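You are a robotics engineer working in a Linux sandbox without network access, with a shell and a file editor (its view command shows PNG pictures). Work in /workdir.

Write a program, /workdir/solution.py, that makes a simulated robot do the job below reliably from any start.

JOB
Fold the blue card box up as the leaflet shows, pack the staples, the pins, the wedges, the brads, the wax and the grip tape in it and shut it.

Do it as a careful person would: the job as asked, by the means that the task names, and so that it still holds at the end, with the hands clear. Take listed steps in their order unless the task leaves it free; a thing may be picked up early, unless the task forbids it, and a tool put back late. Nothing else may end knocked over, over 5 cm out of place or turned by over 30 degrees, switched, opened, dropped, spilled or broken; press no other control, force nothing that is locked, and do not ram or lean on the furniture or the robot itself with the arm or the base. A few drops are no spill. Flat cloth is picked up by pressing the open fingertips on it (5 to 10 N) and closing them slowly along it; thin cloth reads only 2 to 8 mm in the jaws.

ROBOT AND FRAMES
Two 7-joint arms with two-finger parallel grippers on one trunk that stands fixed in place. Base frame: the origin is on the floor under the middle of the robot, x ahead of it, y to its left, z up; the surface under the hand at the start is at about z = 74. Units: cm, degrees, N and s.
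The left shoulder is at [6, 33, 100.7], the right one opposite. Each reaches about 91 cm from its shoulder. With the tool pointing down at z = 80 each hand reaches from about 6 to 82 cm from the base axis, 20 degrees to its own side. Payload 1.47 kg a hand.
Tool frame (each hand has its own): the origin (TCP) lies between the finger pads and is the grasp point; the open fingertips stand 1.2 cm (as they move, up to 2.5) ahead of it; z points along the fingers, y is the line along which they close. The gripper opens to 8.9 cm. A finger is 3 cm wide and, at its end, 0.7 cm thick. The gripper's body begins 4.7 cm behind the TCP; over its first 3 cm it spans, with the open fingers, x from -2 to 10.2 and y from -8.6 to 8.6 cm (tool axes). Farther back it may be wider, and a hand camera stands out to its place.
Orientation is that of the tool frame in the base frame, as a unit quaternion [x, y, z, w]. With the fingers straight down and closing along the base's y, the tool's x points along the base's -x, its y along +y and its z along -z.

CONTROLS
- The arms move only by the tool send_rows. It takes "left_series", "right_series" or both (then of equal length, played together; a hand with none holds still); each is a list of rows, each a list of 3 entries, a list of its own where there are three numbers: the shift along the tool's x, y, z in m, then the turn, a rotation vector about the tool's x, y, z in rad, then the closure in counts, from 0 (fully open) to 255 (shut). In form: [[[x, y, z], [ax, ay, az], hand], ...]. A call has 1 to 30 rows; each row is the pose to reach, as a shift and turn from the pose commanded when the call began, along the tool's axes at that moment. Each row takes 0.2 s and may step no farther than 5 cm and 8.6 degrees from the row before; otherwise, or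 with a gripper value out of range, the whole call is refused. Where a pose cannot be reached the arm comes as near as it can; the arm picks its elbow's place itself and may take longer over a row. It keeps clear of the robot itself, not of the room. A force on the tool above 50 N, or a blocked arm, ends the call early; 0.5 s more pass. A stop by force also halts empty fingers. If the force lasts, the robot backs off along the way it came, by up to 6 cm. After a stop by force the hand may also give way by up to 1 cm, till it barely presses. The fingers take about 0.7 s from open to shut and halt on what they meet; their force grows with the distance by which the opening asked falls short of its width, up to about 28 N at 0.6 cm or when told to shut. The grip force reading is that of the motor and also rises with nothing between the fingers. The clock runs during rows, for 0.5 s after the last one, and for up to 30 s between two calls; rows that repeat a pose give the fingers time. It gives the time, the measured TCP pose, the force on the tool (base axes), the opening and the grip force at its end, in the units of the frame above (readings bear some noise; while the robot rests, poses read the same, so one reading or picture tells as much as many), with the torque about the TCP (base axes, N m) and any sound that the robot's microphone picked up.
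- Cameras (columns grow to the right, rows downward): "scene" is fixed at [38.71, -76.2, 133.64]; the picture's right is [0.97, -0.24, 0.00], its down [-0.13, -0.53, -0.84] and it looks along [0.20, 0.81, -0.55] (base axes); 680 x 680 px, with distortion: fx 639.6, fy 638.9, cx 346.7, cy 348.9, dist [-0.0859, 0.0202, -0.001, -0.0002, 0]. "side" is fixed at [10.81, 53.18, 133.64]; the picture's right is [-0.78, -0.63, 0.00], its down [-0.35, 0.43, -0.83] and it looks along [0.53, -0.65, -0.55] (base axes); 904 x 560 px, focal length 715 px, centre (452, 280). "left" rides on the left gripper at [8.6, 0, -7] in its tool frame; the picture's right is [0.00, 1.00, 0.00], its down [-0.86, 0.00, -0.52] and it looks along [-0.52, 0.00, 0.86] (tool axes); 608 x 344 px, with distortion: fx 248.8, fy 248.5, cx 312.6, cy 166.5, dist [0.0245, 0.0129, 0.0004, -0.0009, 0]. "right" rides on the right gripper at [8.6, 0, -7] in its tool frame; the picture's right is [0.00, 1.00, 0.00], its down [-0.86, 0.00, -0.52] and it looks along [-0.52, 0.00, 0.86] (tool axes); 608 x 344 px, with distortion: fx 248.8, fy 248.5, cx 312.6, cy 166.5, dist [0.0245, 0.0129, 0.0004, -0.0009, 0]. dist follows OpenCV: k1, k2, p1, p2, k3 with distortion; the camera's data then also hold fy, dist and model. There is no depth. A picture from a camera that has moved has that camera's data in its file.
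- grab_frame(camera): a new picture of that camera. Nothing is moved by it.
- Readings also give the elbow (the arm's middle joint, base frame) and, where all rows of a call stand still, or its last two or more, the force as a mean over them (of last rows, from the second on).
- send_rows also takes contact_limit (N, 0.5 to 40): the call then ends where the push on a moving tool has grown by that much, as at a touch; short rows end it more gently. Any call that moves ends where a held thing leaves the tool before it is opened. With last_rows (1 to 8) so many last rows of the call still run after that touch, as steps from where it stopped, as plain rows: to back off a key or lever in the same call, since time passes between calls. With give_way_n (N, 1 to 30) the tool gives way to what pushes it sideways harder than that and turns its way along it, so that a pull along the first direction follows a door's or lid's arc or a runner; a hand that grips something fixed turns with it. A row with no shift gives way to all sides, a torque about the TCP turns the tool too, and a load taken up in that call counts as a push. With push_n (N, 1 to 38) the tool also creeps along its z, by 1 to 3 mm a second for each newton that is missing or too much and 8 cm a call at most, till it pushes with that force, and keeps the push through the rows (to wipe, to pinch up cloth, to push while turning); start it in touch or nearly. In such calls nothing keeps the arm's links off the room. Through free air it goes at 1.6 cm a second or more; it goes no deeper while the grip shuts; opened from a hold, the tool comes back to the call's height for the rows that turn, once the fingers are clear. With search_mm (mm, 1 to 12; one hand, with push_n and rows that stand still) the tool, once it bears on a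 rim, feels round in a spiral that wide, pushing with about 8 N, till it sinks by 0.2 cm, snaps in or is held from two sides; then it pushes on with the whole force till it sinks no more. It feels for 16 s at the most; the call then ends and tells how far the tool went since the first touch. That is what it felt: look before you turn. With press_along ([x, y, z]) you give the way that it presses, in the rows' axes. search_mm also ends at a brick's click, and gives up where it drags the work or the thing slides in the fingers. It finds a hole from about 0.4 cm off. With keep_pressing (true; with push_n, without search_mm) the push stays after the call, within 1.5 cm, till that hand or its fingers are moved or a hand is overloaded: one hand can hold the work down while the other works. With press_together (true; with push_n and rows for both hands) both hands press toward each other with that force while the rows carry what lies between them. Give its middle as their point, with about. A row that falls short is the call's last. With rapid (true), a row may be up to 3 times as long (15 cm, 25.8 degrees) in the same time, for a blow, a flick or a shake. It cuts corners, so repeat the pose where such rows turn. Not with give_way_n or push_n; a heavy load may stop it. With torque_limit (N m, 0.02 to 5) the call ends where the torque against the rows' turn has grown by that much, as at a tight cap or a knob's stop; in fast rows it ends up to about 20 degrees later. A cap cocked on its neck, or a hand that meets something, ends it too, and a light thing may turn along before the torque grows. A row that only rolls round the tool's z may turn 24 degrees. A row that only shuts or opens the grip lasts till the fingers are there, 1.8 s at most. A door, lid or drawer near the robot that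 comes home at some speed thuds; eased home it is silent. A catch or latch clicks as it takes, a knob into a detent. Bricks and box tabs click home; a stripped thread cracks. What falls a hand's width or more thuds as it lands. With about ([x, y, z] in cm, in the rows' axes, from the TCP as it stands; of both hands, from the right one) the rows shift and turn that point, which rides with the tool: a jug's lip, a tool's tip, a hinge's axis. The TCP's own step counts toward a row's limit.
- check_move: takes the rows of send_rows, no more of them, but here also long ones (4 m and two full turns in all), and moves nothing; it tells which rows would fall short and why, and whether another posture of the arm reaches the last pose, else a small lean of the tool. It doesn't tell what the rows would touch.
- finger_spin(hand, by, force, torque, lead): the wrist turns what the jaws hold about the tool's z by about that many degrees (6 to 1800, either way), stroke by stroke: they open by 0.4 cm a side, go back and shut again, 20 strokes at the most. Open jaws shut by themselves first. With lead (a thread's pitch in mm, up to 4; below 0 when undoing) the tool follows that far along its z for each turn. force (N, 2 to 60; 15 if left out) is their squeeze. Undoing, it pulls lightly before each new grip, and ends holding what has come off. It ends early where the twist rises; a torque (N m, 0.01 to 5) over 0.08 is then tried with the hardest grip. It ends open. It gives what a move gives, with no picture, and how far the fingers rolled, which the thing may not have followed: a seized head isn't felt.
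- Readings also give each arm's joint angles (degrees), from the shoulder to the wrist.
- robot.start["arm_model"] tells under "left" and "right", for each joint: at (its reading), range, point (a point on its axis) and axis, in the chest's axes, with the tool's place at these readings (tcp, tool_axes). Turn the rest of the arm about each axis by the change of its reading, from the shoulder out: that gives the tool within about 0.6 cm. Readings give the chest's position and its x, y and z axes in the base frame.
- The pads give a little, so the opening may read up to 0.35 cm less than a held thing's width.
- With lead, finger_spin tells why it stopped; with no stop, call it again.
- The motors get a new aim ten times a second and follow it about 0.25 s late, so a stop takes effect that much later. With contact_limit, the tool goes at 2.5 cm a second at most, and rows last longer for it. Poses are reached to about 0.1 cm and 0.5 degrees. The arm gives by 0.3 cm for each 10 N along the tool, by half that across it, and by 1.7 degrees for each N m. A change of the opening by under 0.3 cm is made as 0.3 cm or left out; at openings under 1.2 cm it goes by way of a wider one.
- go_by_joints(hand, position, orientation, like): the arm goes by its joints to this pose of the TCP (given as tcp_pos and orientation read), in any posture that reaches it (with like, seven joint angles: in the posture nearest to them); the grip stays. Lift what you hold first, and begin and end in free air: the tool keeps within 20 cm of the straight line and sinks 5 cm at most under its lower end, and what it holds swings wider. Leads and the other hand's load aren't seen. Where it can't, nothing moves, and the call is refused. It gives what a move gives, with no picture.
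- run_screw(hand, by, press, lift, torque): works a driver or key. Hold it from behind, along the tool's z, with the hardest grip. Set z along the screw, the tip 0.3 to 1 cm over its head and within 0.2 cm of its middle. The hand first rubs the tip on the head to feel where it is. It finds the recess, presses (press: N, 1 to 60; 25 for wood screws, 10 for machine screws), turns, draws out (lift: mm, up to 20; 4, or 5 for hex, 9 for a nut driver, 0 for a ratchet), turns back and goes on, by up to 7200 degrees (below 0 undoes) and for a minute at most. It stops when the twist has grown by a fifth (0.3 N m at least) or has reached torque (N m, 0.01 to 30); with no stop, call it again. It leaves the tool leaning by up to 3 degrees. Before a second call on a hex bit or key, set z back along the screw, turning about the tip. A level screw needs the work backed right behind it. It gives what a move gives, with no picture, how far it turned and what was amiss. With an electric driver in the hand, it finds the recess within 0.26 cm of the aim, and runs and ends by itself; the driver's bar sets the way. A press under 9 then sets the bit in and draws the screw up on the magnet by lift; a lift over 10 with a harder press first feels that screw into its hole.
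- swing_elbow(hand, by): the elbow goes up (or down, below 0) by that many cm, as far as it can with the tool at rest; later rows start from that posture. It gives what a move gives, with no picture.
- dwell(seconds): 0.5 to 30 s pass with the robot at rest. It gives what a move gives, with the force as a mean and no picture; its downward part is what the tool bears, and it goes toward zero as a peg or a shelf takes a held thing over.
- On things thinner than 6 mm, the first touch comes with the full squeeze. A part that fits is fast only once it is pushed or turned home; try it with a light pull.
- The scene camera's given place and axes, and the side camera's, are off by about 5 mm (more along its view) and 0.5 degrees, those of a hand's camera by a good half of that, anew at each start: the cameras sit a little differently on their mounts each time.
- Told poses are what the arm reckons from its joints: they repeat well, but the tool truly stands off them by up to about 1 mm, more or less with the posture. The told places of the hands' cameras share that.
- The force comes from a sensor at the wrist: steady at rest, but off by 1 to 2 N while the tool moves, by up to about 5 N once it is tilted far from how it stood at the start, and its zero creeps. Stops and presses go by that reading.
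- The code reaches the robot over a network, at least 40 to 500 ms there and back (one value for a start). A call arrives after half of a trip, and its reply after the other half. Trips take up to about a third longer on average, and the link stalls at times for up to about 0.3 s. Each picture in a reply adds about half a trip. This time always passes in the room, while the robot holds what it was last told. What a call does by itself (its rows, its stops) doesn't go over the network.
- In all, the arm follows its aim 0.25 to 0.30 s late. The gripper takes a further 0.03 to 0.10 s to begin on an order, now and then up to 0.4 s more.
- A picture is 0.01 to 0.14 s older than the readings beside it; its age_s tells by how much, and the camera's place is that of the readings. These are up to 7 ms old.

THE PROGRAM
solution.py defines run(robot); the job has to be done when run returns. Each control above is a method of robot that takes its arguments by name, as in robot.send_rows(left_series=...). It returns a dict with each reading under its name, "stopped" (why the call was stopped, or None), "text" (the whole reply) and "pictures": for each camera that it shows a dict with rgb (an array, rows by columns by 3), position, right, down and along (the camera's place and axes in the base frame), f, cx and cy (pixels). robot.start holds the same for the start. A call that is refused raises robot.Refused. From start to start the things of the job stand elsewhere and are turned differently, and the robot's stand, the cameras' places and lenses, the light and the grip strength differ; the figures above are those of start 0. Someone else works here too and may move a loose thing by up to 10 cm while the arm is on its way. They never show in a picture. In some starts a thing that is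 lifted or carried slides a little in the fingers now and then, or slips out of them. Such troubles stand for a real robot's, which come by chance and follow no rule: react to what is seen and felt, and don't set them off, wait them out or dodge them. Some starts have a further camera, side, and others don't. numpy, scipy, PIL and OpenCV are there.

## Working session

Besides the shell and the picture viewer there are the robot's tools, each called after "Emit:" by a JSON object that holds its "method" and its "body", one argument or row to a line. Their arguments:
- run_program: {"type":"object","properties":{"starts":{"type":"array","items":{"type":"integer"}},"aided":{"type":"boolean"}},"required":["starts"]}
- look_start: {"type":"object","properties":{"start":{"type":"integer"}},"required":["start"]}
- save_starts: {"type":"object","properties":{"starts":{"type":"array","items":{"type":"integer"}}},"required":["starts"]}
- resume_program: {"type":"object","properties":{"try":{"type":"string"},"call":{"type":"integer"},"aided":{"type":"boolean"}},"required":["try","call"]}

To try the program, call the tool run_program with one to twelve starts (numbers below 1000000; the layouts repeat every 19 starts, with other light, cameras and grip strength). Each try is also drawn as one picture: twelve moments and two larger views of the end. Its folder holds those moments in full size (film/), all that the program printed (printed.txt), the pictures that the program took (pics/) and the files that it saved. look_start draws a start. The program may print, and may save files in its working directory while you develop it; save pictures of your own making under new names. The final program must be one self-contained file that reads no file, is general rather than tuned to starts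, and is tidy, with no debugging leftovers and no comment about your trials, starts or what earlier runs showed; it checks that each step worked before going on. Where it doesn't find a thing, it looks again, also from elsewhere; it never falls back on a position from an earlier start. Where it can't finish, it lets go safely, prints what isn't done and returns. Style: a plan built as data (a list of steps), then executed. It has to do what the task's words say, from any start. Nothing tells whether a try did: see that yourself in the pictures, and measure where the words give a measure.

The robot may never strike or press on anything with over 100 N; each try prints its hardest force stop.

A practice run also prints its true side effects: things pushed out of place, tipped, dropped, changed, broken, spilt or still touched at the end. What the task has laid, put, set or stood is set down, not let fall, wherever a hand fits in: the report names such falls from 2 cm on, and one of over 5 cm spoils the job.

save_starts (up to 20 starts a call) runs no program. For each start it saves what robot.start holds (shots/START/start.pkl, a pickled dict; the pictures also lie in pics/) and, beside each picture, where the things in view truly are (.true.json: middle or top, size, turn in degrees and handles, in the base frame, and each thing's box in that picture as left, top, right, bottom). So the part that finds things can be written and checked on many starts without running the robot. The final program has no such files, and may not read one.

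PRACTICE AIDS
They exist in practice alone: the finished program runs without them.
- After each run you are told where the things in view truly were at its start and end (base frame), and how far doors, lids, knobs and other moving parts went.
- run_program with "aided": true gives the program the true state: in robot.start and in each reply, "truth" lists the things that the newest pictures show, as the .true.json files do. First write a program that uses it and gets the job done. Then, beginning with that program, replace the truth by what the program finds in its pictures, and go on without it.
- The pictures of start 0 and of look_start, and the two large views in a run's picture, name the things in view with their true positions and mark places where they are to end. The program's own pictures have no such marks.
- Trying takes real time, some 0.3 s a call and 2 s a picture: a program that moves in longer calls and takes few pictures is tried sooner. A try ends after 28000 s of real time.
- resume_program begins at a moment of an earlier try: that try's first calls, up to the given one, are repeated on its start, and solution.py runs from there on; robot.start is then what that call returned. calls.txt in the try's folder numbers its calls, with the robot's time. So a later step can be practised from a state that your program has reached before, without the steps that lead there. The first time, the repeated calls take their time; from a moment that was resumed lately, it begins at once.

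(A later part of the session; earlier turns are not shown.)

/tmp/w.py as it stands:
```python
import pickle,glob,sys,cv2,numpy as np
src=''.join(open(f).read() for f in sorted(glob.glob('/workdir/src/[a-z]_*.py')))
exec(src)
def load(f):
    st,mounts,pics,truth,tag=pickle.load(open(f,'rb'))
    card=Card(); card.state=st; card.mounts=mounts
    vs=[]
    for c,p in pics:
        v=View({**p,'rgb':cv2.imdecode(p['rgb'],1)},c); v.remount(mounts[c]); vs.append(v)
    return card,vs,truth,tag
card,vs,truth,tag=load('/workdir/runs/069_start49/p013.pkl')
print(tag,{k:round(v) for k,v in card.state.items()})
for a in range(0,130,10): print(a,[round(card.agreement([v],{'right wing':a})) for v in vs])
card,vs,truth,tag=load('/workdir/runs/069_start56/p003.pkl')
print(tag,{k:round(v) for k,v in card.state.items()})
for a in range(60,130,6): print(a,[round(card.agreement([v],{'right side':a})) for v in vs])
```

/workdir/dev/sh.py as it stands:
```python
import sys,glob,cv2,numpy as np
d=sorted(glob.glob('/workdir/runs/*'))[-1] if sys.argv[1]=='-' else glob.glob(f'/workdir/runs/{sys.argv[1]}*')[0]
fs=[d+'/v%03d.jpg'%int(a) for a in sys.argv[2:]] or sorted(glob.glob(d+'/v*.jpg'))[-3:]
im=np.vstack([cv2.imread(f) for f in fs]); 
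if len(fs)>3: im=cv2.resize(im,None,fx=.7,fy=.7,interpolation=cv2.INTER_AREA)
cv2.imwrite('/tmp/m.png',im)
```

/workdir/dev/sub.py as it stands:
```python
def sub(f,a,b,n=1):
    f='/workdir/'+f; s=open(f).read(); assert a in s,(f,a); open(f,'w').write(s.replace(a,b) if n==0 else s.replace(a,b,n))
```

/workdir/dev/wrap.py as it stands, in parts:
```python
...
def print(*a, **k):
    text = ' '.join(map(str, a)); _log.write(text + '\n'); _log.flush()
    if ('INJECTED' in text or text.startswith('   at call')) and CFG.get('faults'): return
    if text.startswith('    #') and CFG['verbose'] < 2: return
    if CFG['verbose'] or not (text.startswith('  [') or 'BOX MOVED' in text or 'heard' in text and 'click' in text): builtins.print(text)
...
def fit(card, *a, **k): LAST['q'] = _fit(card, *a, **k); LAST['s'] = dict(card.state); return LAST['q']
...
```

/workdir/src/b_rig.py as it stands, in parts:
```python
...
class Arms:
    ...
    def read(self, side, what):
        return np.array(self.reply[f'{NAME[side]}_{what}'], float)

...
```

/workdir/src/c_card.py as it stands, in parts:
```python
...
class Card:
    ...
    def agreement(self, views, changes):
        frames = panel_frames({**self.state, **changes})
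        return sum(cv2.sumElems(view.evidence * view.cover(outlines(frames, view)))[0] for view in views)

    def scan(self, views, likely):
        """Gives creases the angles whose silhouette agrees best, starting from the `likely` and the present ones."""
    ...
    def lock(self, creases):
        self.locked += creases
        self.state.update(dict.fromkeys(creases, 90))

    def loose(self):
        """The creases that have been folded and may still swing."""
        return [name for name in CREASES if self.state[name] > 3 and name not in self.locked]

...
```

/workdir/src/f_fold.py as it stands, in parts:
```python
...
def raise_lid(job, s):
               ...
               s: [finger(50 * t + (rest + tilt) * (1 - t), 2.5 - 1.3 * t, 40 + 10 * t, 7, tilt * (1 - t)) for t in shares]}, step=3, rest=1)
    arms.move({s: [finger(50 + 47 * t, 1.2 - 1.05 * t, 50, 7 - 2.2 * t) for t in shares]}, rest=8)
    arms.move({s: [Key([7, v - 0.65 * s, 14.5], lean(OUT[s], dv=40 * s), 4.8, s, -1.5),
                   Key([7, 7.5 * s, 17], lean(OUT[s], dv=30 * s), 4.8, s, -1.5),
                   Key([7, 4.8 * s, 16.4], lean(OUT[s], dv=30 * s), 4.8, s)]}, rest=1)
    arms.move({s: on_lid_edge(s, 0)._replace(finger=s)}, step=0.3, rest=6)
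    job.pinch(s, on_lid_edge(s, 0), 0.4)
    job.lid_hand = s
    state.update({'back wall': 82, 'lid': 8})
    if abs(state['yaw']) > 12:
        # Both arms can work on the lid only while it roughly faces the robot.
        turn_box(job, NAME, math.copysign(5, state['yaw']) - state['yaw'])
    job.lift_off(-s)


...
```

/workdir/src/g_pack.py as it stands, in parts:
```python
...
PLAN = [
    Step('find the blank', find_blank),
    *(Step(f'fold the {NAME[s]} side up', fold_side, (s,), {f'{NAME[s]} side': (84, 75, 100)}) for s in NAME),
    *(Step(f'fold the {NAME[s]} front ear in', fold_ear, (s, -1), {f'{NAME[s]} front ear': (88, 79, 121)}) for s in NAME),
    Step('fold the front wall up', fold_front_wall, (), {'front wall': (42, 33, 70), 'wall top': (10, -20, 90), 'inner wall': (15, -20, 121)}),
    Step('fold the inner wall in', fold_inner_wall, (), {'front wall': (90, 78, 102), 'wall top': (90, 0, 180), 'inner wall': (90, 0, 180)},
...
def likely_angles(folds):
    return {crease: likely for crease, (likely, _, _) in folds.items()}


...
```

Emit:
{"method": "resume_program", "body": {
  "try": "069_start72",
  "call": 296,
  "aided": true
}}

```text
start 72: the program ran to its end; ended at 1521 s after 389 calls; force stops 0; side effects: sp brads was dropped, not set down; brads was let fall 5 cm into its place; picture: runs/070_start72/film.png
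truly, at the start (base frame, cm): blue card box middle [40.5, -7.7, 74.1], turned -67.0 degrees; staples middle [43.8, 12.5, 74.9], turned 149.0 degrees; blue card box inside top [40.6, -7.6, 74.3], turned -67.0 degrees; pins middle [30.2, -37.8, 74.9], turned -112.0 degrees; wedges middle [54.2, 16.8, 74.9], turned -71.0 degrees; brads middle [59.8, -25.0, 74.9], turned 114.0 degrees; wax middle [41.3, -29.6, 74.9], turned -53.0 degrees; grip tape middle [32.5, 16.5, 74.9], turned -76.0 degrees; blue card box left back ear middle [44.7, 6.1, 74.1], turned to 0.0 degrees (shut 90.0, open 0.0); blue card box left lid wing middle [53.6, 8.7, 74.1], turned to 0.0 degrees (shut 90.0, open 0.0); blue card box left side middle [36.2, 2.5, 74.1], turned to 0.0 degrees (shut 90.0, open 0.0); blue card box back wall middle [49.1, -4.1, 74.1], turned to -0.0 degrees (shut 90.0, open 0.0); blue card box lid middle [57.2, -0.7, 74.1], turned to -0.0 degrees (shut 90.0, open 0.0); blue card box right front ear middle [36.0, -21.5, 74.1], turned to -0.0 degrees (shut 90.0, open 0.0); blue card box right side middle [44.7, -17.9, 74.1], turned to 0.0 degrees (shut 90.0, open 0.0); blue card box left front ear middle [27.4, -1.2, 74.1], turned to -0.0 degrees (shut 90.0, open 0.0)
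truly, at the end (base frame, cm): blue card box middle [41.6, -7.1, 74.1], turned -68.0 degrees; staples middle [42.7, -0.9, 75.2], turned -158.0 degrees; blue card box inside top [41.7, -7.0, 74.3], turned -68.0 degrees; pins middle [46.5, -10.4, 75.2], turned 21.0 degrees; wedges middle [37.7, -2.9, 75.2], turned -159.0 degrees; brads middle [43.1, -5.1, 75.9], turned -161.0 degrees; wax middle [41.3, -29.6, 74.9], turned -53.0 degrees; grip tape middle [32.5, 16.5, 74.9], turned -76.0 degrees; blue card box right lid wing middle [58.3, -9.2, 82.8], turned to 90.4 degrees (shut 90.0, open 0.0); blue card box left lid wing middle [52.3, 6.1, 82.8], turned to 87.6 degrees (shut 90.0, open 0.0); blue card box right side middle [44.8, -15.1, 76.6], turned to 89.0 degrees (shut 90.0, open 0.0); blue card box left side middle [38.4, 1.0, 76.6], turned to 89.0 degrees (shut 90.0, open 0.0); blue card box right back ear middle [50.0, -10.2, 76.6], turned to 86.6 degrees (shut 90.0, open 0.0); blue card box left back ear middle [45.5, 0.9, 76.6], turned to 90.0 degrees (shut 90.0, open 0.0); blue card box right front ear middle [37.6, -14.8, 76.6], turned to 89.6 degrees (shut 90.0, open 0.0); blue card box left front ear middle [33.3, -4.1, 76.6], turned to 89.6 degrees (shut 90.0, open 0.0)
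truly, parts that move: blue card box left back ear turns from 90 (shut) to 0 (open) degrees: 0 at the start, -17.2 to 161.3 on the way, 90 at the end; blue card box left lid wing turns from 90 (shut) to 0 (open) degrees: 0 at the start, 0 to 158.6 on the way, 87.6 at the end; blue card box left side turns from 90 (shut) to 0 (open) degrees: 0 at the start, 0 to 142.2 on the way, 89 at the end; blue card box back wall turns from 90 (shut) to 0 (open) degrees: -0 at the start, -0.3 to 83.9 on the way, 38.9 at the end; blue card box lid turns from 90 (shut) to 0 (open) degrees: -0 at the start, -0.3 to 10.6 on the way, -0.3 at the end; blue card box right front ear turns from 90 (shut) to 0 (open) degrees: -0 at the start, -14.8 to 153.8 on the way, 89.6 at the end; blue card box right side turns from 90 (shut) to 0 (open) degrees: 0 at the start, 0 to 141.5 on the way, 89 at the end; blue card box left front ear turns from 90 (shut) to 0 (open) degrees: -0 at the start, -17.2 to 154.7 on the way, 89.6 at the end
ine, as far along as t
  [483 t=1110 v14] pack the staples: q=0.93 err(0.1,0.2,-0) at(42,-7,22) bw=39 tuck=54 lbe=91/90 lw=88/88 rbe=91/87 rw=95/90
   dropping at [-1, 1, 7.2]
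   at call 497, step from 483, v14: pack:1249>move:1487>check_load:241
Trouble in "pack the pins": it has slipped out of the fingers
  [502 t=1150 v15] pack the pins: q=0.92 err(0.1,0.2,-0) at(42,-7,22) bw=39 tuck=55 lbe=91/90 lw=88/88 rbe=91/87 rw=95/90
   glance v16 q=0.86 d= [ 0.03 -0.02 -0.15]
   stop[519] stopped in row 10 (left hand): the force on the tool changed by as much as was asked; the commanded pose now lies on the row's line, as far along as t
  [528 t=1202 v17] pack the pins: q=0.92 err(0.1,0.2,-0) at(42,-7,22) bw=39 tuck=54 lbe=91/90 lw=88/88 rbe=91/87 rw=95/90
   wedges moved in calls 533..534 by [-5.4  0.2  0. ]
   glance v18 q=0.93 d= [ 0.07 -0.15  0.2 ]
   stop[553] stopped in row 10 (left hand): the force on the tool changed by as much as was asked; the commanded pose now lies on the row's line, as far along as t
  [562 t=1267 v19] pack the wedges: q=0.92 err(0.0,0.3,-1) at(42,-7,21) bw=39 tuck=54 lbe=91/90 lw=88/88 rbe=91/87 rw=95/90
   dropping at [2, 3, 7.2]
   at call 576, step from 562, v19: pack:1249>move:1487>check_load:241
Trouble in "pack the brads": it has slipped out of the fingers
  [581 t=1307 v20] pack the brads: q=0.93 err(0.0,0.3,-1) at(42,-7,21) bw=39 tuck=54 lbe=90/90 lw=88/88 rbe=91/87 rw=94/90
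   at call 603, step from 562, v20: pack:1229>find:1223
Trouble in "pack the brads": the brads cannot be found
  [607 t=1360 v21] pack the brads: q=0.94 err(0.0,0.3,-1) at(42,-7,21) bw=39 tuck=54 lbe=90/90 lw=88/88 rbe=91/87 rw=95/90
   at call 629, step from 562, v21: pack:1229>find:1223
Trouble in "pack the brads": the brads cannot be found
  [633 t=1412 v22] pack the brads: q=0.92 err(0.0,0.3,-1) at(42,-7,21) bw=39 tuck=54 lbe=89/90 lw=88/88 rbe=91/87 rw=95/90
   at call 655, step from 562, v22: pack:1229>find:1223
Trouble in "pack the brads": the brads cannot be found
  [659 t=1465 v23] pack the brads: q=0.92 err(0.0,0.3,-1) at(42,-7,21) bw=39 tuck=54 lbe=89/90 lw=88/88 rbe=91/87 rw=95/90
   at call 681, step from 562, v23: pack:1229>find:1223
Trouble in "pack the brads": the brads cannot be found
  [685 t=1519 v24] pack the brads: q=0.92 err(0.0,0.3,-1) at(42,-7,21) bw=39 tuck=55 lbe=91/90 lw=88/88 rbe=91/87 rw=95/90
Not done: pack the brads; pack the wax; pack the grip tape; shut the lid
end: bw=39 lid=-0 tuck=54 wt=83
calls 685 sim 1519 real 768
```

```bash
cd /workdir; head -24 runs/070_start72/printed.txt | cut -c1-200; python3 dev/sh.py 070_start72 17 20
```

```text
   weak wing
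  [312 t=746 v1] right wing in: q=0.95 err(-0.0,0.5,1) at(41,-7,6) bw=80/81 lid=11/8 lbe=90/90 lw=94/88 rbe=88/89 rw=121/73
  [334 t=795 v2] tuck in: q=0.94 err(0.1,0.2,0) at(42,-7,5) bw=43 tuck=56 lbe=91/90 lw=89/88 rbe=91/87 rw=47/73
   at call 334, step from 312, v2: check:666
Trouble in "fold the tuck in": the right wing is at 47 degrees
  [338 t=800 v3] tuck in: q=0.93 err(0.1,0.2,0) at(42,-7,5) bw=43 tuck=56 lbe=91/90 lw=88/88 rbe=90/87 rw=47/73
   glance v4 q=0.79 d= [-0.02  0.05  0.14]
 ?[375 t=887 v5] tuck in: q=0.18 err(0.7,0.3,0) at(42,-7,5) bw=43/82 lid=0/7 tuck=56/1 lbe=91/90 lw=88/88 rbe=90/89 rw=47/90
   at call 375, step from 312, v5: fold_tuck:1079>look2:1531>look:1469>look:660
Trouble in "fold the tuck in": the box cannot be made out
  [382 t=900 v6] tuck in: q=0.94 err(0.1,0.3,-0) at(42,-7,6) bw=45 tuck=14 lbe=91/90 lw=89/88 rbe=91/87 rw=97/90
   glance v7 q=0.87 d= [-0.    0.02 -0.08]
  [425 t=996 v8] tuck in: q=0.96 err(0.1,0.3,-0) at(42,-7,6) bw=45 tuck=54 lbe=91/90 lw=87/88 rbe=91/87 rw=95/90
   glance v9 q=0.89 d= [-0.    0.02 -0.07]
   BOX MOVED [433] t=1017.3 [ 0.   0.1  0.  17. ]
  [439 t=1024 v10] turn the box back: q=0.94 err(0.0,0.3,-0) at(42,-7,23) bw=43 tuck=54 lbe=91/90 lw=89/88 rbe=91/87 rw=95/90
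   glance v11 q=0.86 d= [ 0.01  0.05 -0.08]
  [457 t=1060 v12] press the tabs home again: q=0.95 err(0.1,0.3,-0) at(42,-7,23) bw=43 tuck=54 lbe=91/90 lw=88/88 rbe=91/87 rw=96/90
   glance v13 q=0.65 d= [ 0.11 -0.08 -1.3 ]
   stop[474] stopped in row 10 (left hand): the force on the tool changed by as much as was asked; the commanded pose now lies on the row's line, as far along as t
  [483 t=1110 v14] pack the staples: q=0.93 err(0.1,0.2,-0) at(42,-7,22) bw=39 tuck=54 lbe=91/90 lw=88/88 rbe=91/87 rw=95/90
   dropping at [-1, 1, 7.2]
   at call 497, step from 483, v14: pack:1249>move:1487>check_load:241
Trouble in "pack the pins": it has slipped out of the fingers
```

View /tmp/m.png

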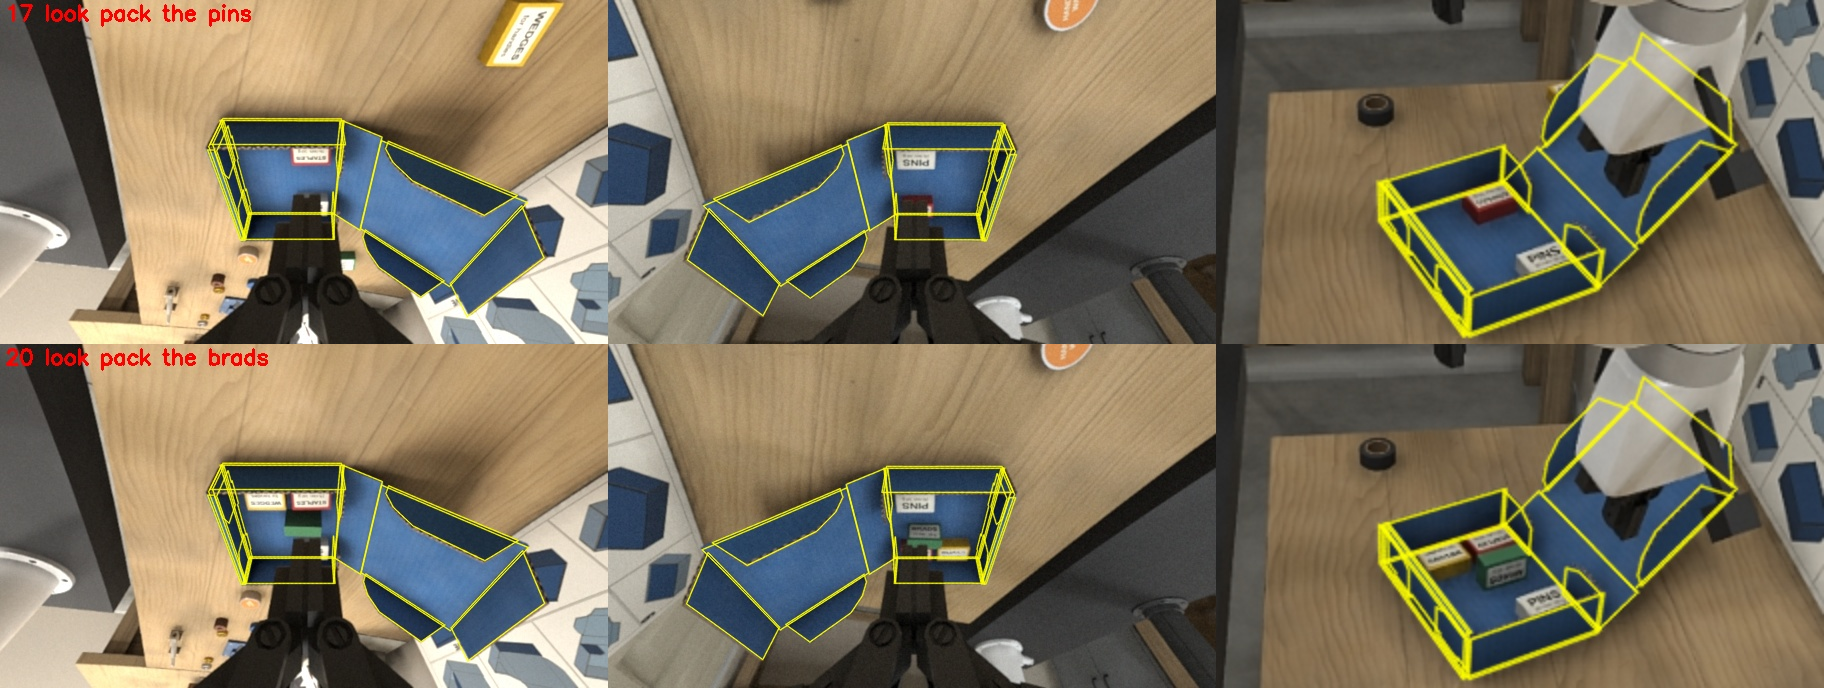

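```bash
cd /workdir; python3 - <<'E'
exec(open('/workdir/dev/sub.py').read())
sub('src/f_fold.py', """    state.update({'back wall': 82, 'lid': 8})
""", """    job.card.state.update({'back wall': 82, 'lid': 8, 'tuck': 0})
""")
E
grep -n "state = \|= job.arms, job.card.state\|= self.card.state" src/*.py; dev/b "verbose=1, resume=('069_start72',296), weak_wing=1, stop=14"
```

```text
src/c_card.py:135:        self.state = {'x': 45.0, 'y': 0.0, 'yaw': 0.0, **dict.fromkeys(CREASES, 0.0)}
src/e_job.py:49:        state, arms = self.card.state, self.arms
src/e_job.py:70:                card.state = {**before, **likely}
src/e_job.py:81:                card.state = before
src/e_job.py:87:            if not least <= self.card.state[crease] <= most:
src/e_job.py:96:        self.card.state = before
src/f_fold.py:29:        card.state = dict(now)
src/f_fold.py:212:    arms, state = job.arms, job.card.state
src/g_pack.py:169:    arms, state = job.arms, job.card.state
```

Emit:
{"method": "resume_program", "body": {
  "try": "069_start72",
  "call": 296,
  "aided": true
}}

```text
start 72: the program ran to its end; ended at 927 s after 94 calls; force stops 0; side effects: none; picture: runs/071_start72/film.png
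truly, at the start (base frame, cm): blue card box middle [40.5, -7.7, 74.1], turned -67.0 degrees; staples middle [43.8, 12.5, 74.9], turned 149.0 degrees; blue card box inside top [40.6, -7.6, 74.3], turned -67.0 degrees; pins middle [30.2, -37.8, 74.9], turned -112.0 degrees; wedges middle [54.2, 16.8, 74.9], turned -71.0 degrees; brads middle [59.8, -25.0, 74.9], turned 114.0 degrees; wax middle [41.3, -29.6, 74.9], turned -53.0 degrees; grip tape middle [32.5, 16.5, 74.9], turned -76.0 degrees; blue card box left back ear middle [44.7, 6.1, 74.1], turned to 0.0 degrees (shut 90.0, open 0.0); blue card box left lid wing middle [53.6, 8.7, 74.1], turned to 0.0 degrees (shut 90.0, open 0.0); blue card box left side middle [36.2, 2.5, 74.1], turned to 0.0 degrees (shut 90.0, open 0.0); blue card box back wall middle [49.1, -4.1, 74.1], turned to -0.0 degrees (shut 90.0, open 0.0); blue card box lid middle [57.2, -0.7, 74.1], turned to -0.0 degrees (shut 90.0, open 0.0); blue card box right front ear middle [36.0, -21.5, 74.1], turned to -0.0 degrees (shut 90.0, open 0.0); blue card box right side middle [44.7, -17.9, 74.1], turned to 0.0 degrees (shut 90.0, open 0.0); blue card box left front ear middle [27.4, -1.2, 74.1], turned to -0.0 degrees (shut 90.0, open 0.0)
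truly, at the end (base frame, cm): blue card box middle [41.6, -7.4, 74.1], turned -85.0 degrees; staples middle [43.8, 12.5, 74.9], turned 149.0 degrees; blue card box inside top [41.7, -7.4, 74.3], turned -85.0 degrees; pins middle [30.2, -37.8, 74.9], turned -112.0 degrees; wedges middle [54.2, 16.8, 74.9], turned -71.0 degrees; brads middle [59.8, -25.0, 74.9], turned 114.0 degrees; wax middle [41.3, -29.6, 74.9], turned -53.0 degrees; grip tape middle [32.5, 16.5, 74.9], turned -76.0 degrees; blue card box right lid wing middle [56.1, -14.2, 83.5], turned to 93.2 degrees (shut 90.0, open 0.0); blue card box left lid wing middle [54.7, 2.1, 83.5], turned to 87.7 degrees (shut 90.0, open 0.0); blue card box right side middle [42.3, -16.0, 76.6], turned to 89.2 degrees (shut 90.0, open 0.0); blue card box left side middle [40.8, 1.3, 76.6], turned to 88.8 degrees (shut 90.0, open 0.0); blue card box right back ear middle [48.8, -12.8, 76.6], turned to 86.6 degrees (shut 90.0, open 0.0); blue card box left back ear middle [47.6, -0.8, 76.6], turned to 89.9 degrees (shut 90.0, open 0.0); blue card box lid middle [56.4, -6.1, 82.0], turned to 0.5 degrees (shut 90.0, open 0.0); blue card box lid flap middle [60.7, -5.7, 88.4], turned to 54.5 degrees (shut 90.0, open 0.0)
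truly, parts that move: blue card box left back ear turns from 90 (shut) to 0 (open) degrees: 0 at the start, 0 to 90 on the way, 89.9 at the end; blue card box left lid wing turns from 90 (shut) to 0 (open) degrees: 0 at the start, 0 to 87.7 on the way, 87.7 at the end; blue card box left side turns from 90 (shut) to 0 (open) degrees: 0 at the start, 0 to 89.1 on the way, 88.8 at the end; blue card box back wall turns from 90 (shut) to 0 (open) degrees: -0 at the start, -0 to 83.5 on the way, 44 at the end; blue card box lid turns from 90 (shut) to 0 (open) degrees: -0 at the start, -0 to 10.7 on the way, 0.5 at the end; blue card box right front ear turns from 90 (shut) to 0 (open) degrees: -0 at the start, -0 to 89.8 on the way, 89.6 at the end; blue card box right side turns from 90 (shut) to 0 (open) degrees: 0 at the start, 0 to 89.4 on the way, 89.2 at the end; blue card box left front ear turns from 90 (shut) to 0 (open) degrees: -0 at the start, -0 to -0 on the way, -0 at the end
   weak wing
  [312 t=746 v1] right wing in: q=0.95 err(-0.0,0.4,1) at(41,-7,6) bw=79/81 lid=11/8 lbe=90/90 lw=94/88 rbe=88/89 rw=121/73
  [334 t=795 v2] tuck in: q=0.95 err(0.1,0.3,-0) at(42,-7,5) wt=90/76 bw=43 tuck=57 lbe=92/90 lw=88/88 rbe=90/87 rw=47/73
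   at call 334, step from 312, v2: check:666
Trouble in "fold the tuck in": the right wing is at 47 degrees
  [338 t=799 v3] tuck in: q=0.95 err(0.1,0.3,-0) at(42,-7,5) wt=90/76 bw=43 tuck=57 lbe=91/90 lw=88/88 rbe=91/87 rw=47/73
   glance v4 q=0.79 d= [-0.    0.06 -0.02]
  [368 t=877 v5] tuck in: q=0.95 err(-0.0,0.3,0) at(41,-7,5) bw=79/82 lid=11/8 lbe=91/90 lw=85/88 rbe=91/89 rw=120/93
  [390 t=925 v6] tuck in: q=0.95 err(0.1,0.3,-0) at(42,-7,5) bw=45 tuck=54/54 lbe=91/90 lw=88/88 rbe=91/87 rw=99/93
end: bw=44 lid=0 tuck=54 wt=74
calls 390 sim 925 real 206
```

```bash
cd /workdir; cat > /tmp/w4.py <<'E'
exec(open('/tmp/w.py').read().split("card,vs,truth,tag=load('/workdir/runs/069_start49")[0])
for f in sorted(glob.glob('/workdir/runs/0[567][0-9]_*/p0*.pkl')):
    if f.split('/')[-2]<'055': continue
    tag=pickle.load(open(f,'rb'))[4]
    if tag!='look tuck in': continue
    card,vs,T,tag=load(f)
    if len(vs)<3: continue
    card.lock(PLAN[6].locks)
    lk=likely_angles(PLAN[13].folds); card.state.update({'left wing':115,'right wing':115,'back wall':80,'lid':8,'tuck':0})
    before=dict(card.state); card.state={**before,**lk}; card.fit(vs,[n for n in card.loose() if n not in lk]); card.state.update({c:before[c] for c in lk}); card.scan(vs,lk); card.fit(vs,card.loose())
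    o=''
    for w in ('left wing','right wing'):
        a=[card.agreement(vs,{w:x}) for x in (30,45,60,75,90,105,120)]
        o+=f"  {card.state[w]:.0f}/{T[w]['now'] if w in T else -1:.0f} {[round(x-max(a)) for x in a]}"
    print(f.split('/')[-2],o)
E
python3 /tmp/w4.py
```

```text
055_start0   91/89 [-1631, -476, -309, -244, 0, -49, -531]  96/93 [-2117, -444, -313, -261, -77, 0, -480]
055_start13   92/90 [-1627, -517, -391, -320, -72, 0, -476]  94/88 [-2285, -528, -291, -237, 0, -25, -483]
058_start11   92/88 [-2124, -515, -343, -265, -14, 0, -482]  91/88 [-1797, -454, -283, -213, 0, -120, -597]
058_start18   89/87 [-2404, -1067, -677, -455, 0, -186, -853]  94/89 [-2336, -624, -320, -241, 0, -41, -519]
058_start3   92/88 [-2033, -577, -341, -279, 0, -6, -603]  94/91 [-2101, -640, -445, -396, -117, 0, -449]
058_start9   91/90 [-1999, -479, -306, -243, 0, -75, -589]  93/90 [-2050, -562, -331, -260, 0, -1, -471]
059_start1   97/92 [-2329, -667, -531, -458, -214, 0, -481]  96/91 [-2039, -588, -421, -336, -104, 0, -442]
059_start2   94/92 [-1869, -515, -343, -261, -12, 0, -487]  93/91 [-2255, -494, -362, -297, -40, 0, -476]
059_start22   91/89 [-1711, -430, -342, -262, 0, -57, -541]  94/92 [-2257, -649, -347, -258, -45, 0, -480]
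059_start4   93/90 [-1898, -524, -308, -244, 0, -25, -514]  93/92 [-2104, -758, -538, -392, 0, -115, -839]
059_start5   89/90 [-1749, -547, -374, -261, 0, -131, -660]  91/90 [-2169, -547, -265, -214, 0, -6, -446]
059_start6   94/91 [-1680, -510, -391, -330, -74, 0, -498]  94/89 [-1917, -526, -255, -203, 0, -13, -466]
059_start7   92/89 [-2163, -575, -429, -342, -84, 0, -473]  94/92 [-2092, -577, -297, -245, 0, -6, -462]
059_start8   95/90 [-2085, -747, -540, -423, -93, 0, -613]  93/89 [-2063, -535, -369, -296, -44, 0, -459]
062_start25   92/88 [-2056, -532, -317, -249, 0, -40, -547]  91/90 [-1810, -419, -217, -178, 0, -113, -608]
062_start28   94/90 [-1671, -430, -251, -199, 0, -12, -534]  94/91 [-2091, -692, -491, -352, 0, -8, -729]
062_start29   91/88 [-1770, -540, -355, -294, -15, 0, -479]  93/90 [-2123, -500, -285, -225, -15, 0, -463]
062_start30   91/88 [-1777, -350, -321, -231, 0, -21, -495]  90/88 [-1829, -495, -318, -256, 0, -154, -647]
062_start31   94/91 [-1943, -484, -338, -253, 0, -56, -531]  93/89 [-1807, -541, -327, -256, 0, -15, -494]
062_start33   91/90 [-2160, -531, -273, -218, 0, -43, -521]  89/89 [-1698, -403, -315, -239, 0, -134, -606]
062_start35   92/90 [-1860, -573, -435, -373, -122, 0, -436]  95/90 [-2510, -742, -451, -383, -133, 0, -416]
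062_start37   93/90 [-1875, -598, -396, -300, -57, 0, -493]  91/90 [-2133, -775, -501, -373, 0, -167, -969]
068_start38   92/88 [-1558, -336, -258, -205, 0, -75, -577]  80/78 [-1876, -202, -176, -111, 0, -402, -1089]
068_start38   91/88 [-1792, -386, -280, -218, 0, -73, -586]  84/78 [-1613, -260, -209, -169, 0, -265, -774]
068_start41   51/65 [-2118, -257, -13, 0, -110, -443, -911]  90/90 [-2017, -341, -331, -278, 0, -72, -523]
068_start41   91/65 [-1866, -105, -32, 0, -75, -403, -889]  96/90 [-1881, -314, -468, -421, -219, 0, -364]
068_start42   96/94 [-1677, -483, -491, -422, -184, 0, -477]  97/94 [-2032, -553, -345, -296, -108, 0, -469]
068_start42   96/94 [-2108, -559, -486, -437, -191, 0, -499]  98/94 [-2119, -549, -447, -392, -175, 0, -450]
068_start45   90/89 [-2190, -694, -529, -393, 0, -186, -984]  95/90 [-2197, -636, -493, -423, -176, 0, -444]
069_start36   92/90 [-1936, -739, -570, -423, 0, -68, -868]  96/92 [-2047, -661, -484, -406, -146, 0, -428]
069_start43   92/88 [-2227, -573, -386, -302, -42, 0, -500]  93/89 [-2009, -503, -220, -192, 0, -126, -583]
069_start49   93/93 [-1805, -446, -403, -308, 0, -57, -720]  103/98 [-2508, -655, -597, -548, -354, 0, -361]
069_start53   93/91 [-1958, -510, -314, -251, 0, -13, -510]  94/92 [-1798, -362, -254, -200, 0, -1, -492]
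069_start56   93/90 [-1802, -438, -348, -270, -19, 0, -515]  92/90 [-2264, -779, -503, -358, 0, -13, -664]
069_start72   89/88 [-1820, -450, -300, -248, 0, -72, -548]  96/91 [-2124, -560, -490, -421, -197, 0, -417]
070_start72   89/88 [-1933, -458, -298, -258, 0, -116, -550]  47/73 [-2005, -289, -236, -171, 0, -241, -706]
070_start72   88/88 [-1932, -455, -323, -256, 0, -120, -572]  47/73 [-2044, -317, -239, -180, 0, -228, -686]
070_start72   89/88 [-1911, -353, -300, -248, 0, -87, -527]  97/90 [-1898, -496, -564, -493, -240, 0, -469]
070_start72   88/88 [-1857, -326, -295, -244, 0, -142, -594]  95/90 [-1970, -403, -463, -402, -154, 0, -463]
071_start72   89/88 [-1899, -461, -310, -249, 0, -97, -546]  84/73 [-1998, -369, -291, -230, 0, -189, -632]
071_start72   88/88 [-1917, -489, -324, -269, 0, -120, -583]  47/73 [-2027, -299, -219, -154, 0, -250, -687]
071_start72   88/88 [-1853, -358, -302, -235, 0, -125, -570]  100/93 [-2162, -626, -619, -581, -342, 0, -403]
```

```bash
cd /workdir; dev/b "verbose=0"
```

```text
(no output)
```

Emit:
{"method": "run_program", "body": {
  "starts": [57,58,59,60,61,63,64,65,66,67,69,70],
  "aided": true
}}

```text
start 57: the program ran to its end; ended at 1129 s after 607 calls; force stops 0; side effects: none; picture: runs/072_start57/film.png
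truly, at the start (base frame, cm): blue card box middle [51.8, -9.8, 74.1], turned -82.0 degrees; staples middle [46.5, 16.9, 74.9], turned 155.0 degrees; blue card box inside top [52.0, -9.8, 74.3], turned -82.0 degrees; pins middle [55.9, -28.5, 74.9], turned 24.0 degrees; wedges middle [54.8, 11.3, 74.9], turned -66.0 degrees; brads middle [67.7, -27.8, 74.9], turned -109.0 degrees; wax middle [36.3, 7.8, 74.9], turned -33.0 degrees; grip tape middle [68.8, 13.6, 74.9], turned -176.0 degrees; stop collar middle [55.5, -43.0, 74.6], turned -90.0 degrees; cap nut middle [64.0, -42.5, 75.0], turned -90.0 degrees; blue card box right side middle [53.4, -20.8, 74.1], turned to 0.0 degrees (shut 90.0, open 0.0); leather grip middle [47.5, -43.0, 74.9], turned -90.0 degrees; blue card box right back ear middle [62.6, -19.4, 74.1], turned to 0.0 degrees (shut 90.0, open 0.0); blue card box right front ear middle [44.0, -22.1, 74.1], turned to -0.0 degrees (shut 90.0, open 0.0); rubber buffer middle [63.5, -49.5, 74.5], turned -90.0 degrees; brass ferrule middle [48.5, -49.5, 74.4], turned -90.0 degrees
truly, at the end (base frame, cm): blue card box middle [52.0, -8.7, 74.1], turned -67.0 degrees; staples middle [53.1, -2.5, 75.2], turned -158.0 degrees; blue card box inside top [52.1, -8.6, 74.3], turned -67.0 degrees; pins middle [57.0, -12.3, 75.2], turned 23.0 degrees; wedges middle [47.9, -4.6, 75.2], turned 23.0 degrees; brads middle [52.3, -14.4, 75.2], turned 24.0 degrees; wax middle [55.1, -7.4, 75.2], turned 26.0 degrees; grip tape middle [49.9, -9.6, 75.2], turned 95.0 degrees; blue card box right lid wing middle [55.5, -16.0, 77.1], turned to 91.7 degrees (shut 90.0, open 0.0); blue card box left lid wing middle [49.2, -0.9, 77.1], turned to 90.6 degrees (shut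 90.0, open 0.0); blue card box right side middle [55.3, -16.7, 76.6], turned to 89.3 degrees (shut 90.0, open 0.0); blue card box left side middle [48.6, -0.6, 76.6], turned to 89.3 degrees (shut 90.0, open 0.0); blue card box right back ear middle [60.4, -11.6, 76.6], turned to 89.4 degrees (shut 90.0, open 0.0); blue card box left back ear middle [55.8, -0.6, 76.6], turned to 89.4 degrees (shut 90.0, open 0.0); blue card box lid middle [52.6, -8.4, 78.9], turned to 93.0 degrees (shut 90.0, open 0.0); blue card box right front ear middle [48.1, -16.5, 76.6], turned to 89.6 degrees (shut 90.0, open 0.0)
truly, parts that move: blue card box right side turns from 90 (shut) to 0 (open) degrees: 0 at the start, 0 to 139.4 on the way, 89.3 at the end; blue card box right back ear turns from 90 (shut) to 0 (open) degrees: 0 at the start, -10.2 to 158.1 on the way, 89.4 at the end; blue card box right front ear turns from 90 (shut) to 0 (open) degrees: -0 at the start, -10.2 to 152.9 on the way, 89.6 at the end; blue card box wall top turns from 90 (shut) to 0 (open) degrees: -0 at the start, -0 to 84.8 on the way, 84.8 at the end; blue card box front wall turns from 90 (shut) to 0 (open) degrees: -0 at the start, -0.2 to 92.1 on the way, 89.5 at the end; blue card box inner wall turns from 90 (shut) to 0 (open) degrees: 0 at the start, 0 to 123.6 on the way, 95.7 at the end; blue card box left side turns from 90 (shut) to 0 (open) degrees: 0 at the start, 0 to 139.8 on the way, 89.3 at the end; blue card box left front ear turns from 90 (shut) to 0 (open) degrees: -0 at the start, -11 to 153.6 on the way, 90 at the end
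   at call 55, step from 18, v2: check:666
Trouble in "fold the left side up": the left side is at 120 degrees
 ?[289 t=557 v12] back wall up: q=0.55 err(0.0,-0.1,1) at(52,-10,10) bw=85/84 lid=4/6 rbe=88
   at call 405, step from 393, v18: pack:1249>move:1488>move:199>play:1526>play:228>check_load:241
Trouble in "pack the pins": it has slipped out of the fingers
   at call 536, step from 514, v23: pack:1229>find:1223
Trouble in "pack the grip tape": the grip tape cannot be found
The box is folded, packed and shut.
end: bw=90 lid=93 tuck=85 wt=85
calls 607 sim 1128 real 1116

start 58: the program ran to its end; ended at 336 s after 160 calls; force stops 0; side effects: none; picture: runs/072_start58/film.png
truly, at the start (base frame, cm): blue card box middle [48.7, 5.0, 74.1], turned -89.0 degrees; staples middle [45.4, 25.3, 74.9], turned -122.0 degrees; blue card box inside top [48.8, 5.0, 74.3], turned -89.0 degrees; pins middle [68.5, -21.7, 74.9], turned 140.0 degrees; wedges middle [74.2, 19.6, 74.9], turned 95.0 degrees; brads middle [50.9, -25.0, 74.9], turned 127.0 degrees; wax middle [43.9, -14.9, 74.9], turned 178.0 degrees; grip tape middle [60.3, 26.3, 74.9], turned -119.0 degrees; blue card box left front ear middle [39.0, 15.9, 74.1], turned to -0.0 degrees (shut 90.0, open 0.0); blue card box left side middle [48.5, 16.1, 74.1], turned to 0.0 degrees (shut 90.0, open 0.0); blue card box front wall middle [39.3, 4.8, 74.1], turned to -0.0 degrees (shut 90.0, open 0.0); blue card box wall top middle [36.6, 4.8, 74.1], turned to -0.0 degrees (shut 90.0, open 0.0); blue card box left back ear middle [57.7, 16.2, 74.1], turned to 0.0 degrees (shut 90.0, open 0.0); blue card box inner wall middle [33.9, 4.7, 74.1], turned to 0.0 degrees (shut 90.0,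 open 0.0); blue card box right front ear middle [39.4, -6.2, 74.1], turned to -0.0 degrees (shut 90.0, open 0.0); blue card box back wall middle [58.0, 5.2, 74.1], turned to -0.0 degrees (shut 90.0, open 0.0)
truly, at the end (base frame, cm): blue card box middle [50.5, 5.9, 74.1], turned -91.0 degrees; staples middle [45.4, 25.3, 74.9], turned -122.0 degrees; blue card box inside top [50.7, 5.9, 74.3], turned -91.0 degrees; pins middle [68.5, -21.7, 74.9], turned 140.0 degrees; wedges middle [74.4, 19.7, 74.9], turned 99.0 degrees; brads middle [50.9, -25.0, 74.9], turned 127.0 degrees; wax middle [43.9, -14.9, 74.9], turned 178.0 degrees; grip tape middle [60.3, 26.3, 74.9], turned -119.0 degrees; blue card box right side middle [50.3, -3.7, 76.4], turned to 68.6 degrees (shut 90.0, open 0.0); blue card box left side middle [50.7, 14.8, 76.6], turned to 83.8 degrees (shut 90.0, open 0.0); blue card box right back ear middle [59.5, -4.2, 76.2], turned to -7.7 degrees (shut 90.0, open 0.0); blue card box left back ear middle [60.0, 14.6, 76.5], turned to -0.7 degrees (shut 90.0, open 0.0); blue card box left front ear middle [43.8, 12.0, 76.9], turned to 85.0 degrees (shut 90.0, open 0.0); blue card box right front ear middle [40.8, -3.8, 76.2], turned to -7.8 degrees (shut 90.0, open 0.0); blue card box back wall middle [59.8, 5.7, 74.1], turned to 0.0 degrees (shut 90.0, open 0.0); blue card box right lid wing middle [68.7, -4.5, 74.2], turned to 0.1 degrees (shut 90.0, open 0.0)
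truly, parts that move: blue card box left front ear turns from 90 (shut) to 0 (open) degrees: -0 at the start, -13.9 to 153.8 on the way, 85 at the end; blue card box left side turns from 90 (shut) to 0 (open) degrees: 0 at the start, 0 to 141.2 on the way, 83.8 at the end; blue card box front wall turns from 90 (shut) to 0 (open) degrees: -0 at the start, -0 to 2.7 on the way, 1 at the end; blue card box wall top turns from 90 (shut) to 0 (open) degrees: -0 at the start, -0 to -0 on the way, 0 at the end; blue card box left back ear turns from 90 (shut) to 0 (open) degrees: 0 at the start, -13.9 to 0.1 on the way, -0.7 at the end; blue card box inner wall turns from 90 (shut) to 0 (open) degrees: 0 at the start, 0 to 0 on the way, -0 at the end; blue card box right front ear turns from 90 (shut) to 0 (open) degrees: -0 at the start, -20.3 to -0 on the way, -7.8 at the end; blue card box back wall turns from 90 (shut) to 0 (open) degrees: -0 at the start, -1.3 to 0.1 on the way, 0 at the end
   at call 118, step from 115, v4: fold_ear:868>approach:684
Trouble in "fold the right front ear in": something is in the way
   at call 127, step from 115, v5: fold_ear:868>approach:684
Trouble in "fold the right front ear in": something is in the way
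   at call 136, step from 115, v6: fold_ear:868>approach:684
Trouble in "fold the right front ear in": something is in the way
   at call 145, step from 115, v7: fold_ear:868>approach:684
Trouble in "fold the right front ear in": something is in the way
   at call 154, step from 115, v8: fold_ear:868>approach:684
Trouble in "fold the right front ear in": something is in the way
Not done: fold the right front ear in; fold the front wall up; fold the inner wall in; press the tabs home; fold the left back ear in; fold the right back ear in; fold the back wall up; fold the left wing in; fold the right wing in; fold the tuck in; turn the box back; press the tabs home again; pack the staples; pack the pins; pack the wedges; pack the brads; pack the wax; pack the grip tape; shut the lid
end: bw=0 lid=-0 wt=0
calls 160 sim 336 real 328

start 59: the program ran to its end; ended at 1071 s after 570 calls; force stops 0; side effects: none; picture: runs/072_start59/film.png
truly, at the start (base frame, cm): blue card box middle [50.2, -0.8, 74.1], turned -93.0 degrees; staples middle [44.8, 24.6, 74.9], turned 92.0 degrees; blue card box inside top [50.4, -0.8, 74.3], turned -93.0 degrees; pins middle [38.3, -17.4, 74.9], turned -57.0 degrees; wedges middle [44.6, 17.6, 74.9], turned 45.0 degrees; brads middle [40.4, -29.4, 74.9], turned 175.0 degrees; wax middle [73.2, -19.2, 74.9], turned -85.0 degrees; grip tape middle [62.3, 20.5, 74.9], turned -63.0 degrees; blue card box right front ear middle [40.1, -11.3, 74.1], turned to -0.0 degrees (shut 90.0, open 0.0); leather grip middle [47.5, -33.0, 74.9], turned -90.0 degrees; blue card box right side middle [49.6, -11.9, 74.1], turned to 0.0 degrees (shut 90.0, open 0.0); blue card box left front ear middle [41.3, 10.7, 74.1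], turned to -0.0 degrees (shut 90.0, open 0.0); blue card box left side middle [50.8, 10.2, 74.1], turned to 0.0 degrees (shut 90.0, open 0.0); stop collar middle [55.5, -33.0, 74.6], turned -90.0 degrees; brass ferrule middle [48.5, -39.5, 74.4], turned -90.0 degrees; blue card box right back ear middle [58.8, -12.4, 74.1], turned to 0.0 degrees (shut 90.0, open 0.0)
truly, at the end (base frame, cm): blue card box middle [50.8, -1.2, 74.1], turned -95.0 degrees; staples middle [54.7, 4.0, 75.2], turned 174.0 degrees; pins middle [53.4, -6.6, 75.2], turned -6.0 degrees; wedges middle [49.4, 4.5, 75.2], turned -6.0 degrees; brads middle [48.3, -6.2, 75.2], turned 174.0 degrees; wax middle [54.3, -1.4, 75.2], turned -93.0 degrees; grip tape middle [48.6, -0.8, 75.2], turned 1.0 degrees; blue card box right lid wing middle [50.5, -9.5, 77.0], turned to 87.9 degrees (shut 90.0, open 0.0); blue card box left lid wing middle [52.0, 7.0, 77.0], turned to 87.7 degrees (shut 90.0, open 0.0); blue card box right side middle [50.0, -9.8, 76.6], turned to 89.7 degrees (shut 90.0, open 0.0); blue card box left side middle [51.6, 7.4, 76.6], turned to 89.3 degrees (shut 90.0, open 0.0); blue card box left back ear middle [57.9, 4.1, 76.6], turned to 89.4 degrees (shut 90.0, open 0.0); blue card box lid middle [51.5, -1.3, 78.8], turned to 93.6 degrees (shut 90.0, open 0.0); blue card box left front ear middle [44.8, 5.1, 76.6], turned to 89.6 degrees (shut 90.0, open 0.0); blue card box right front ear middle [43.7, -6.3, 76.6], turned to 89.6 degrees (shut 90.0, open 0.0); blue card box back wall middle [57.8, -1.9, 76.6], turned to 87.4 degrees (shut 90.0, open 0.0)
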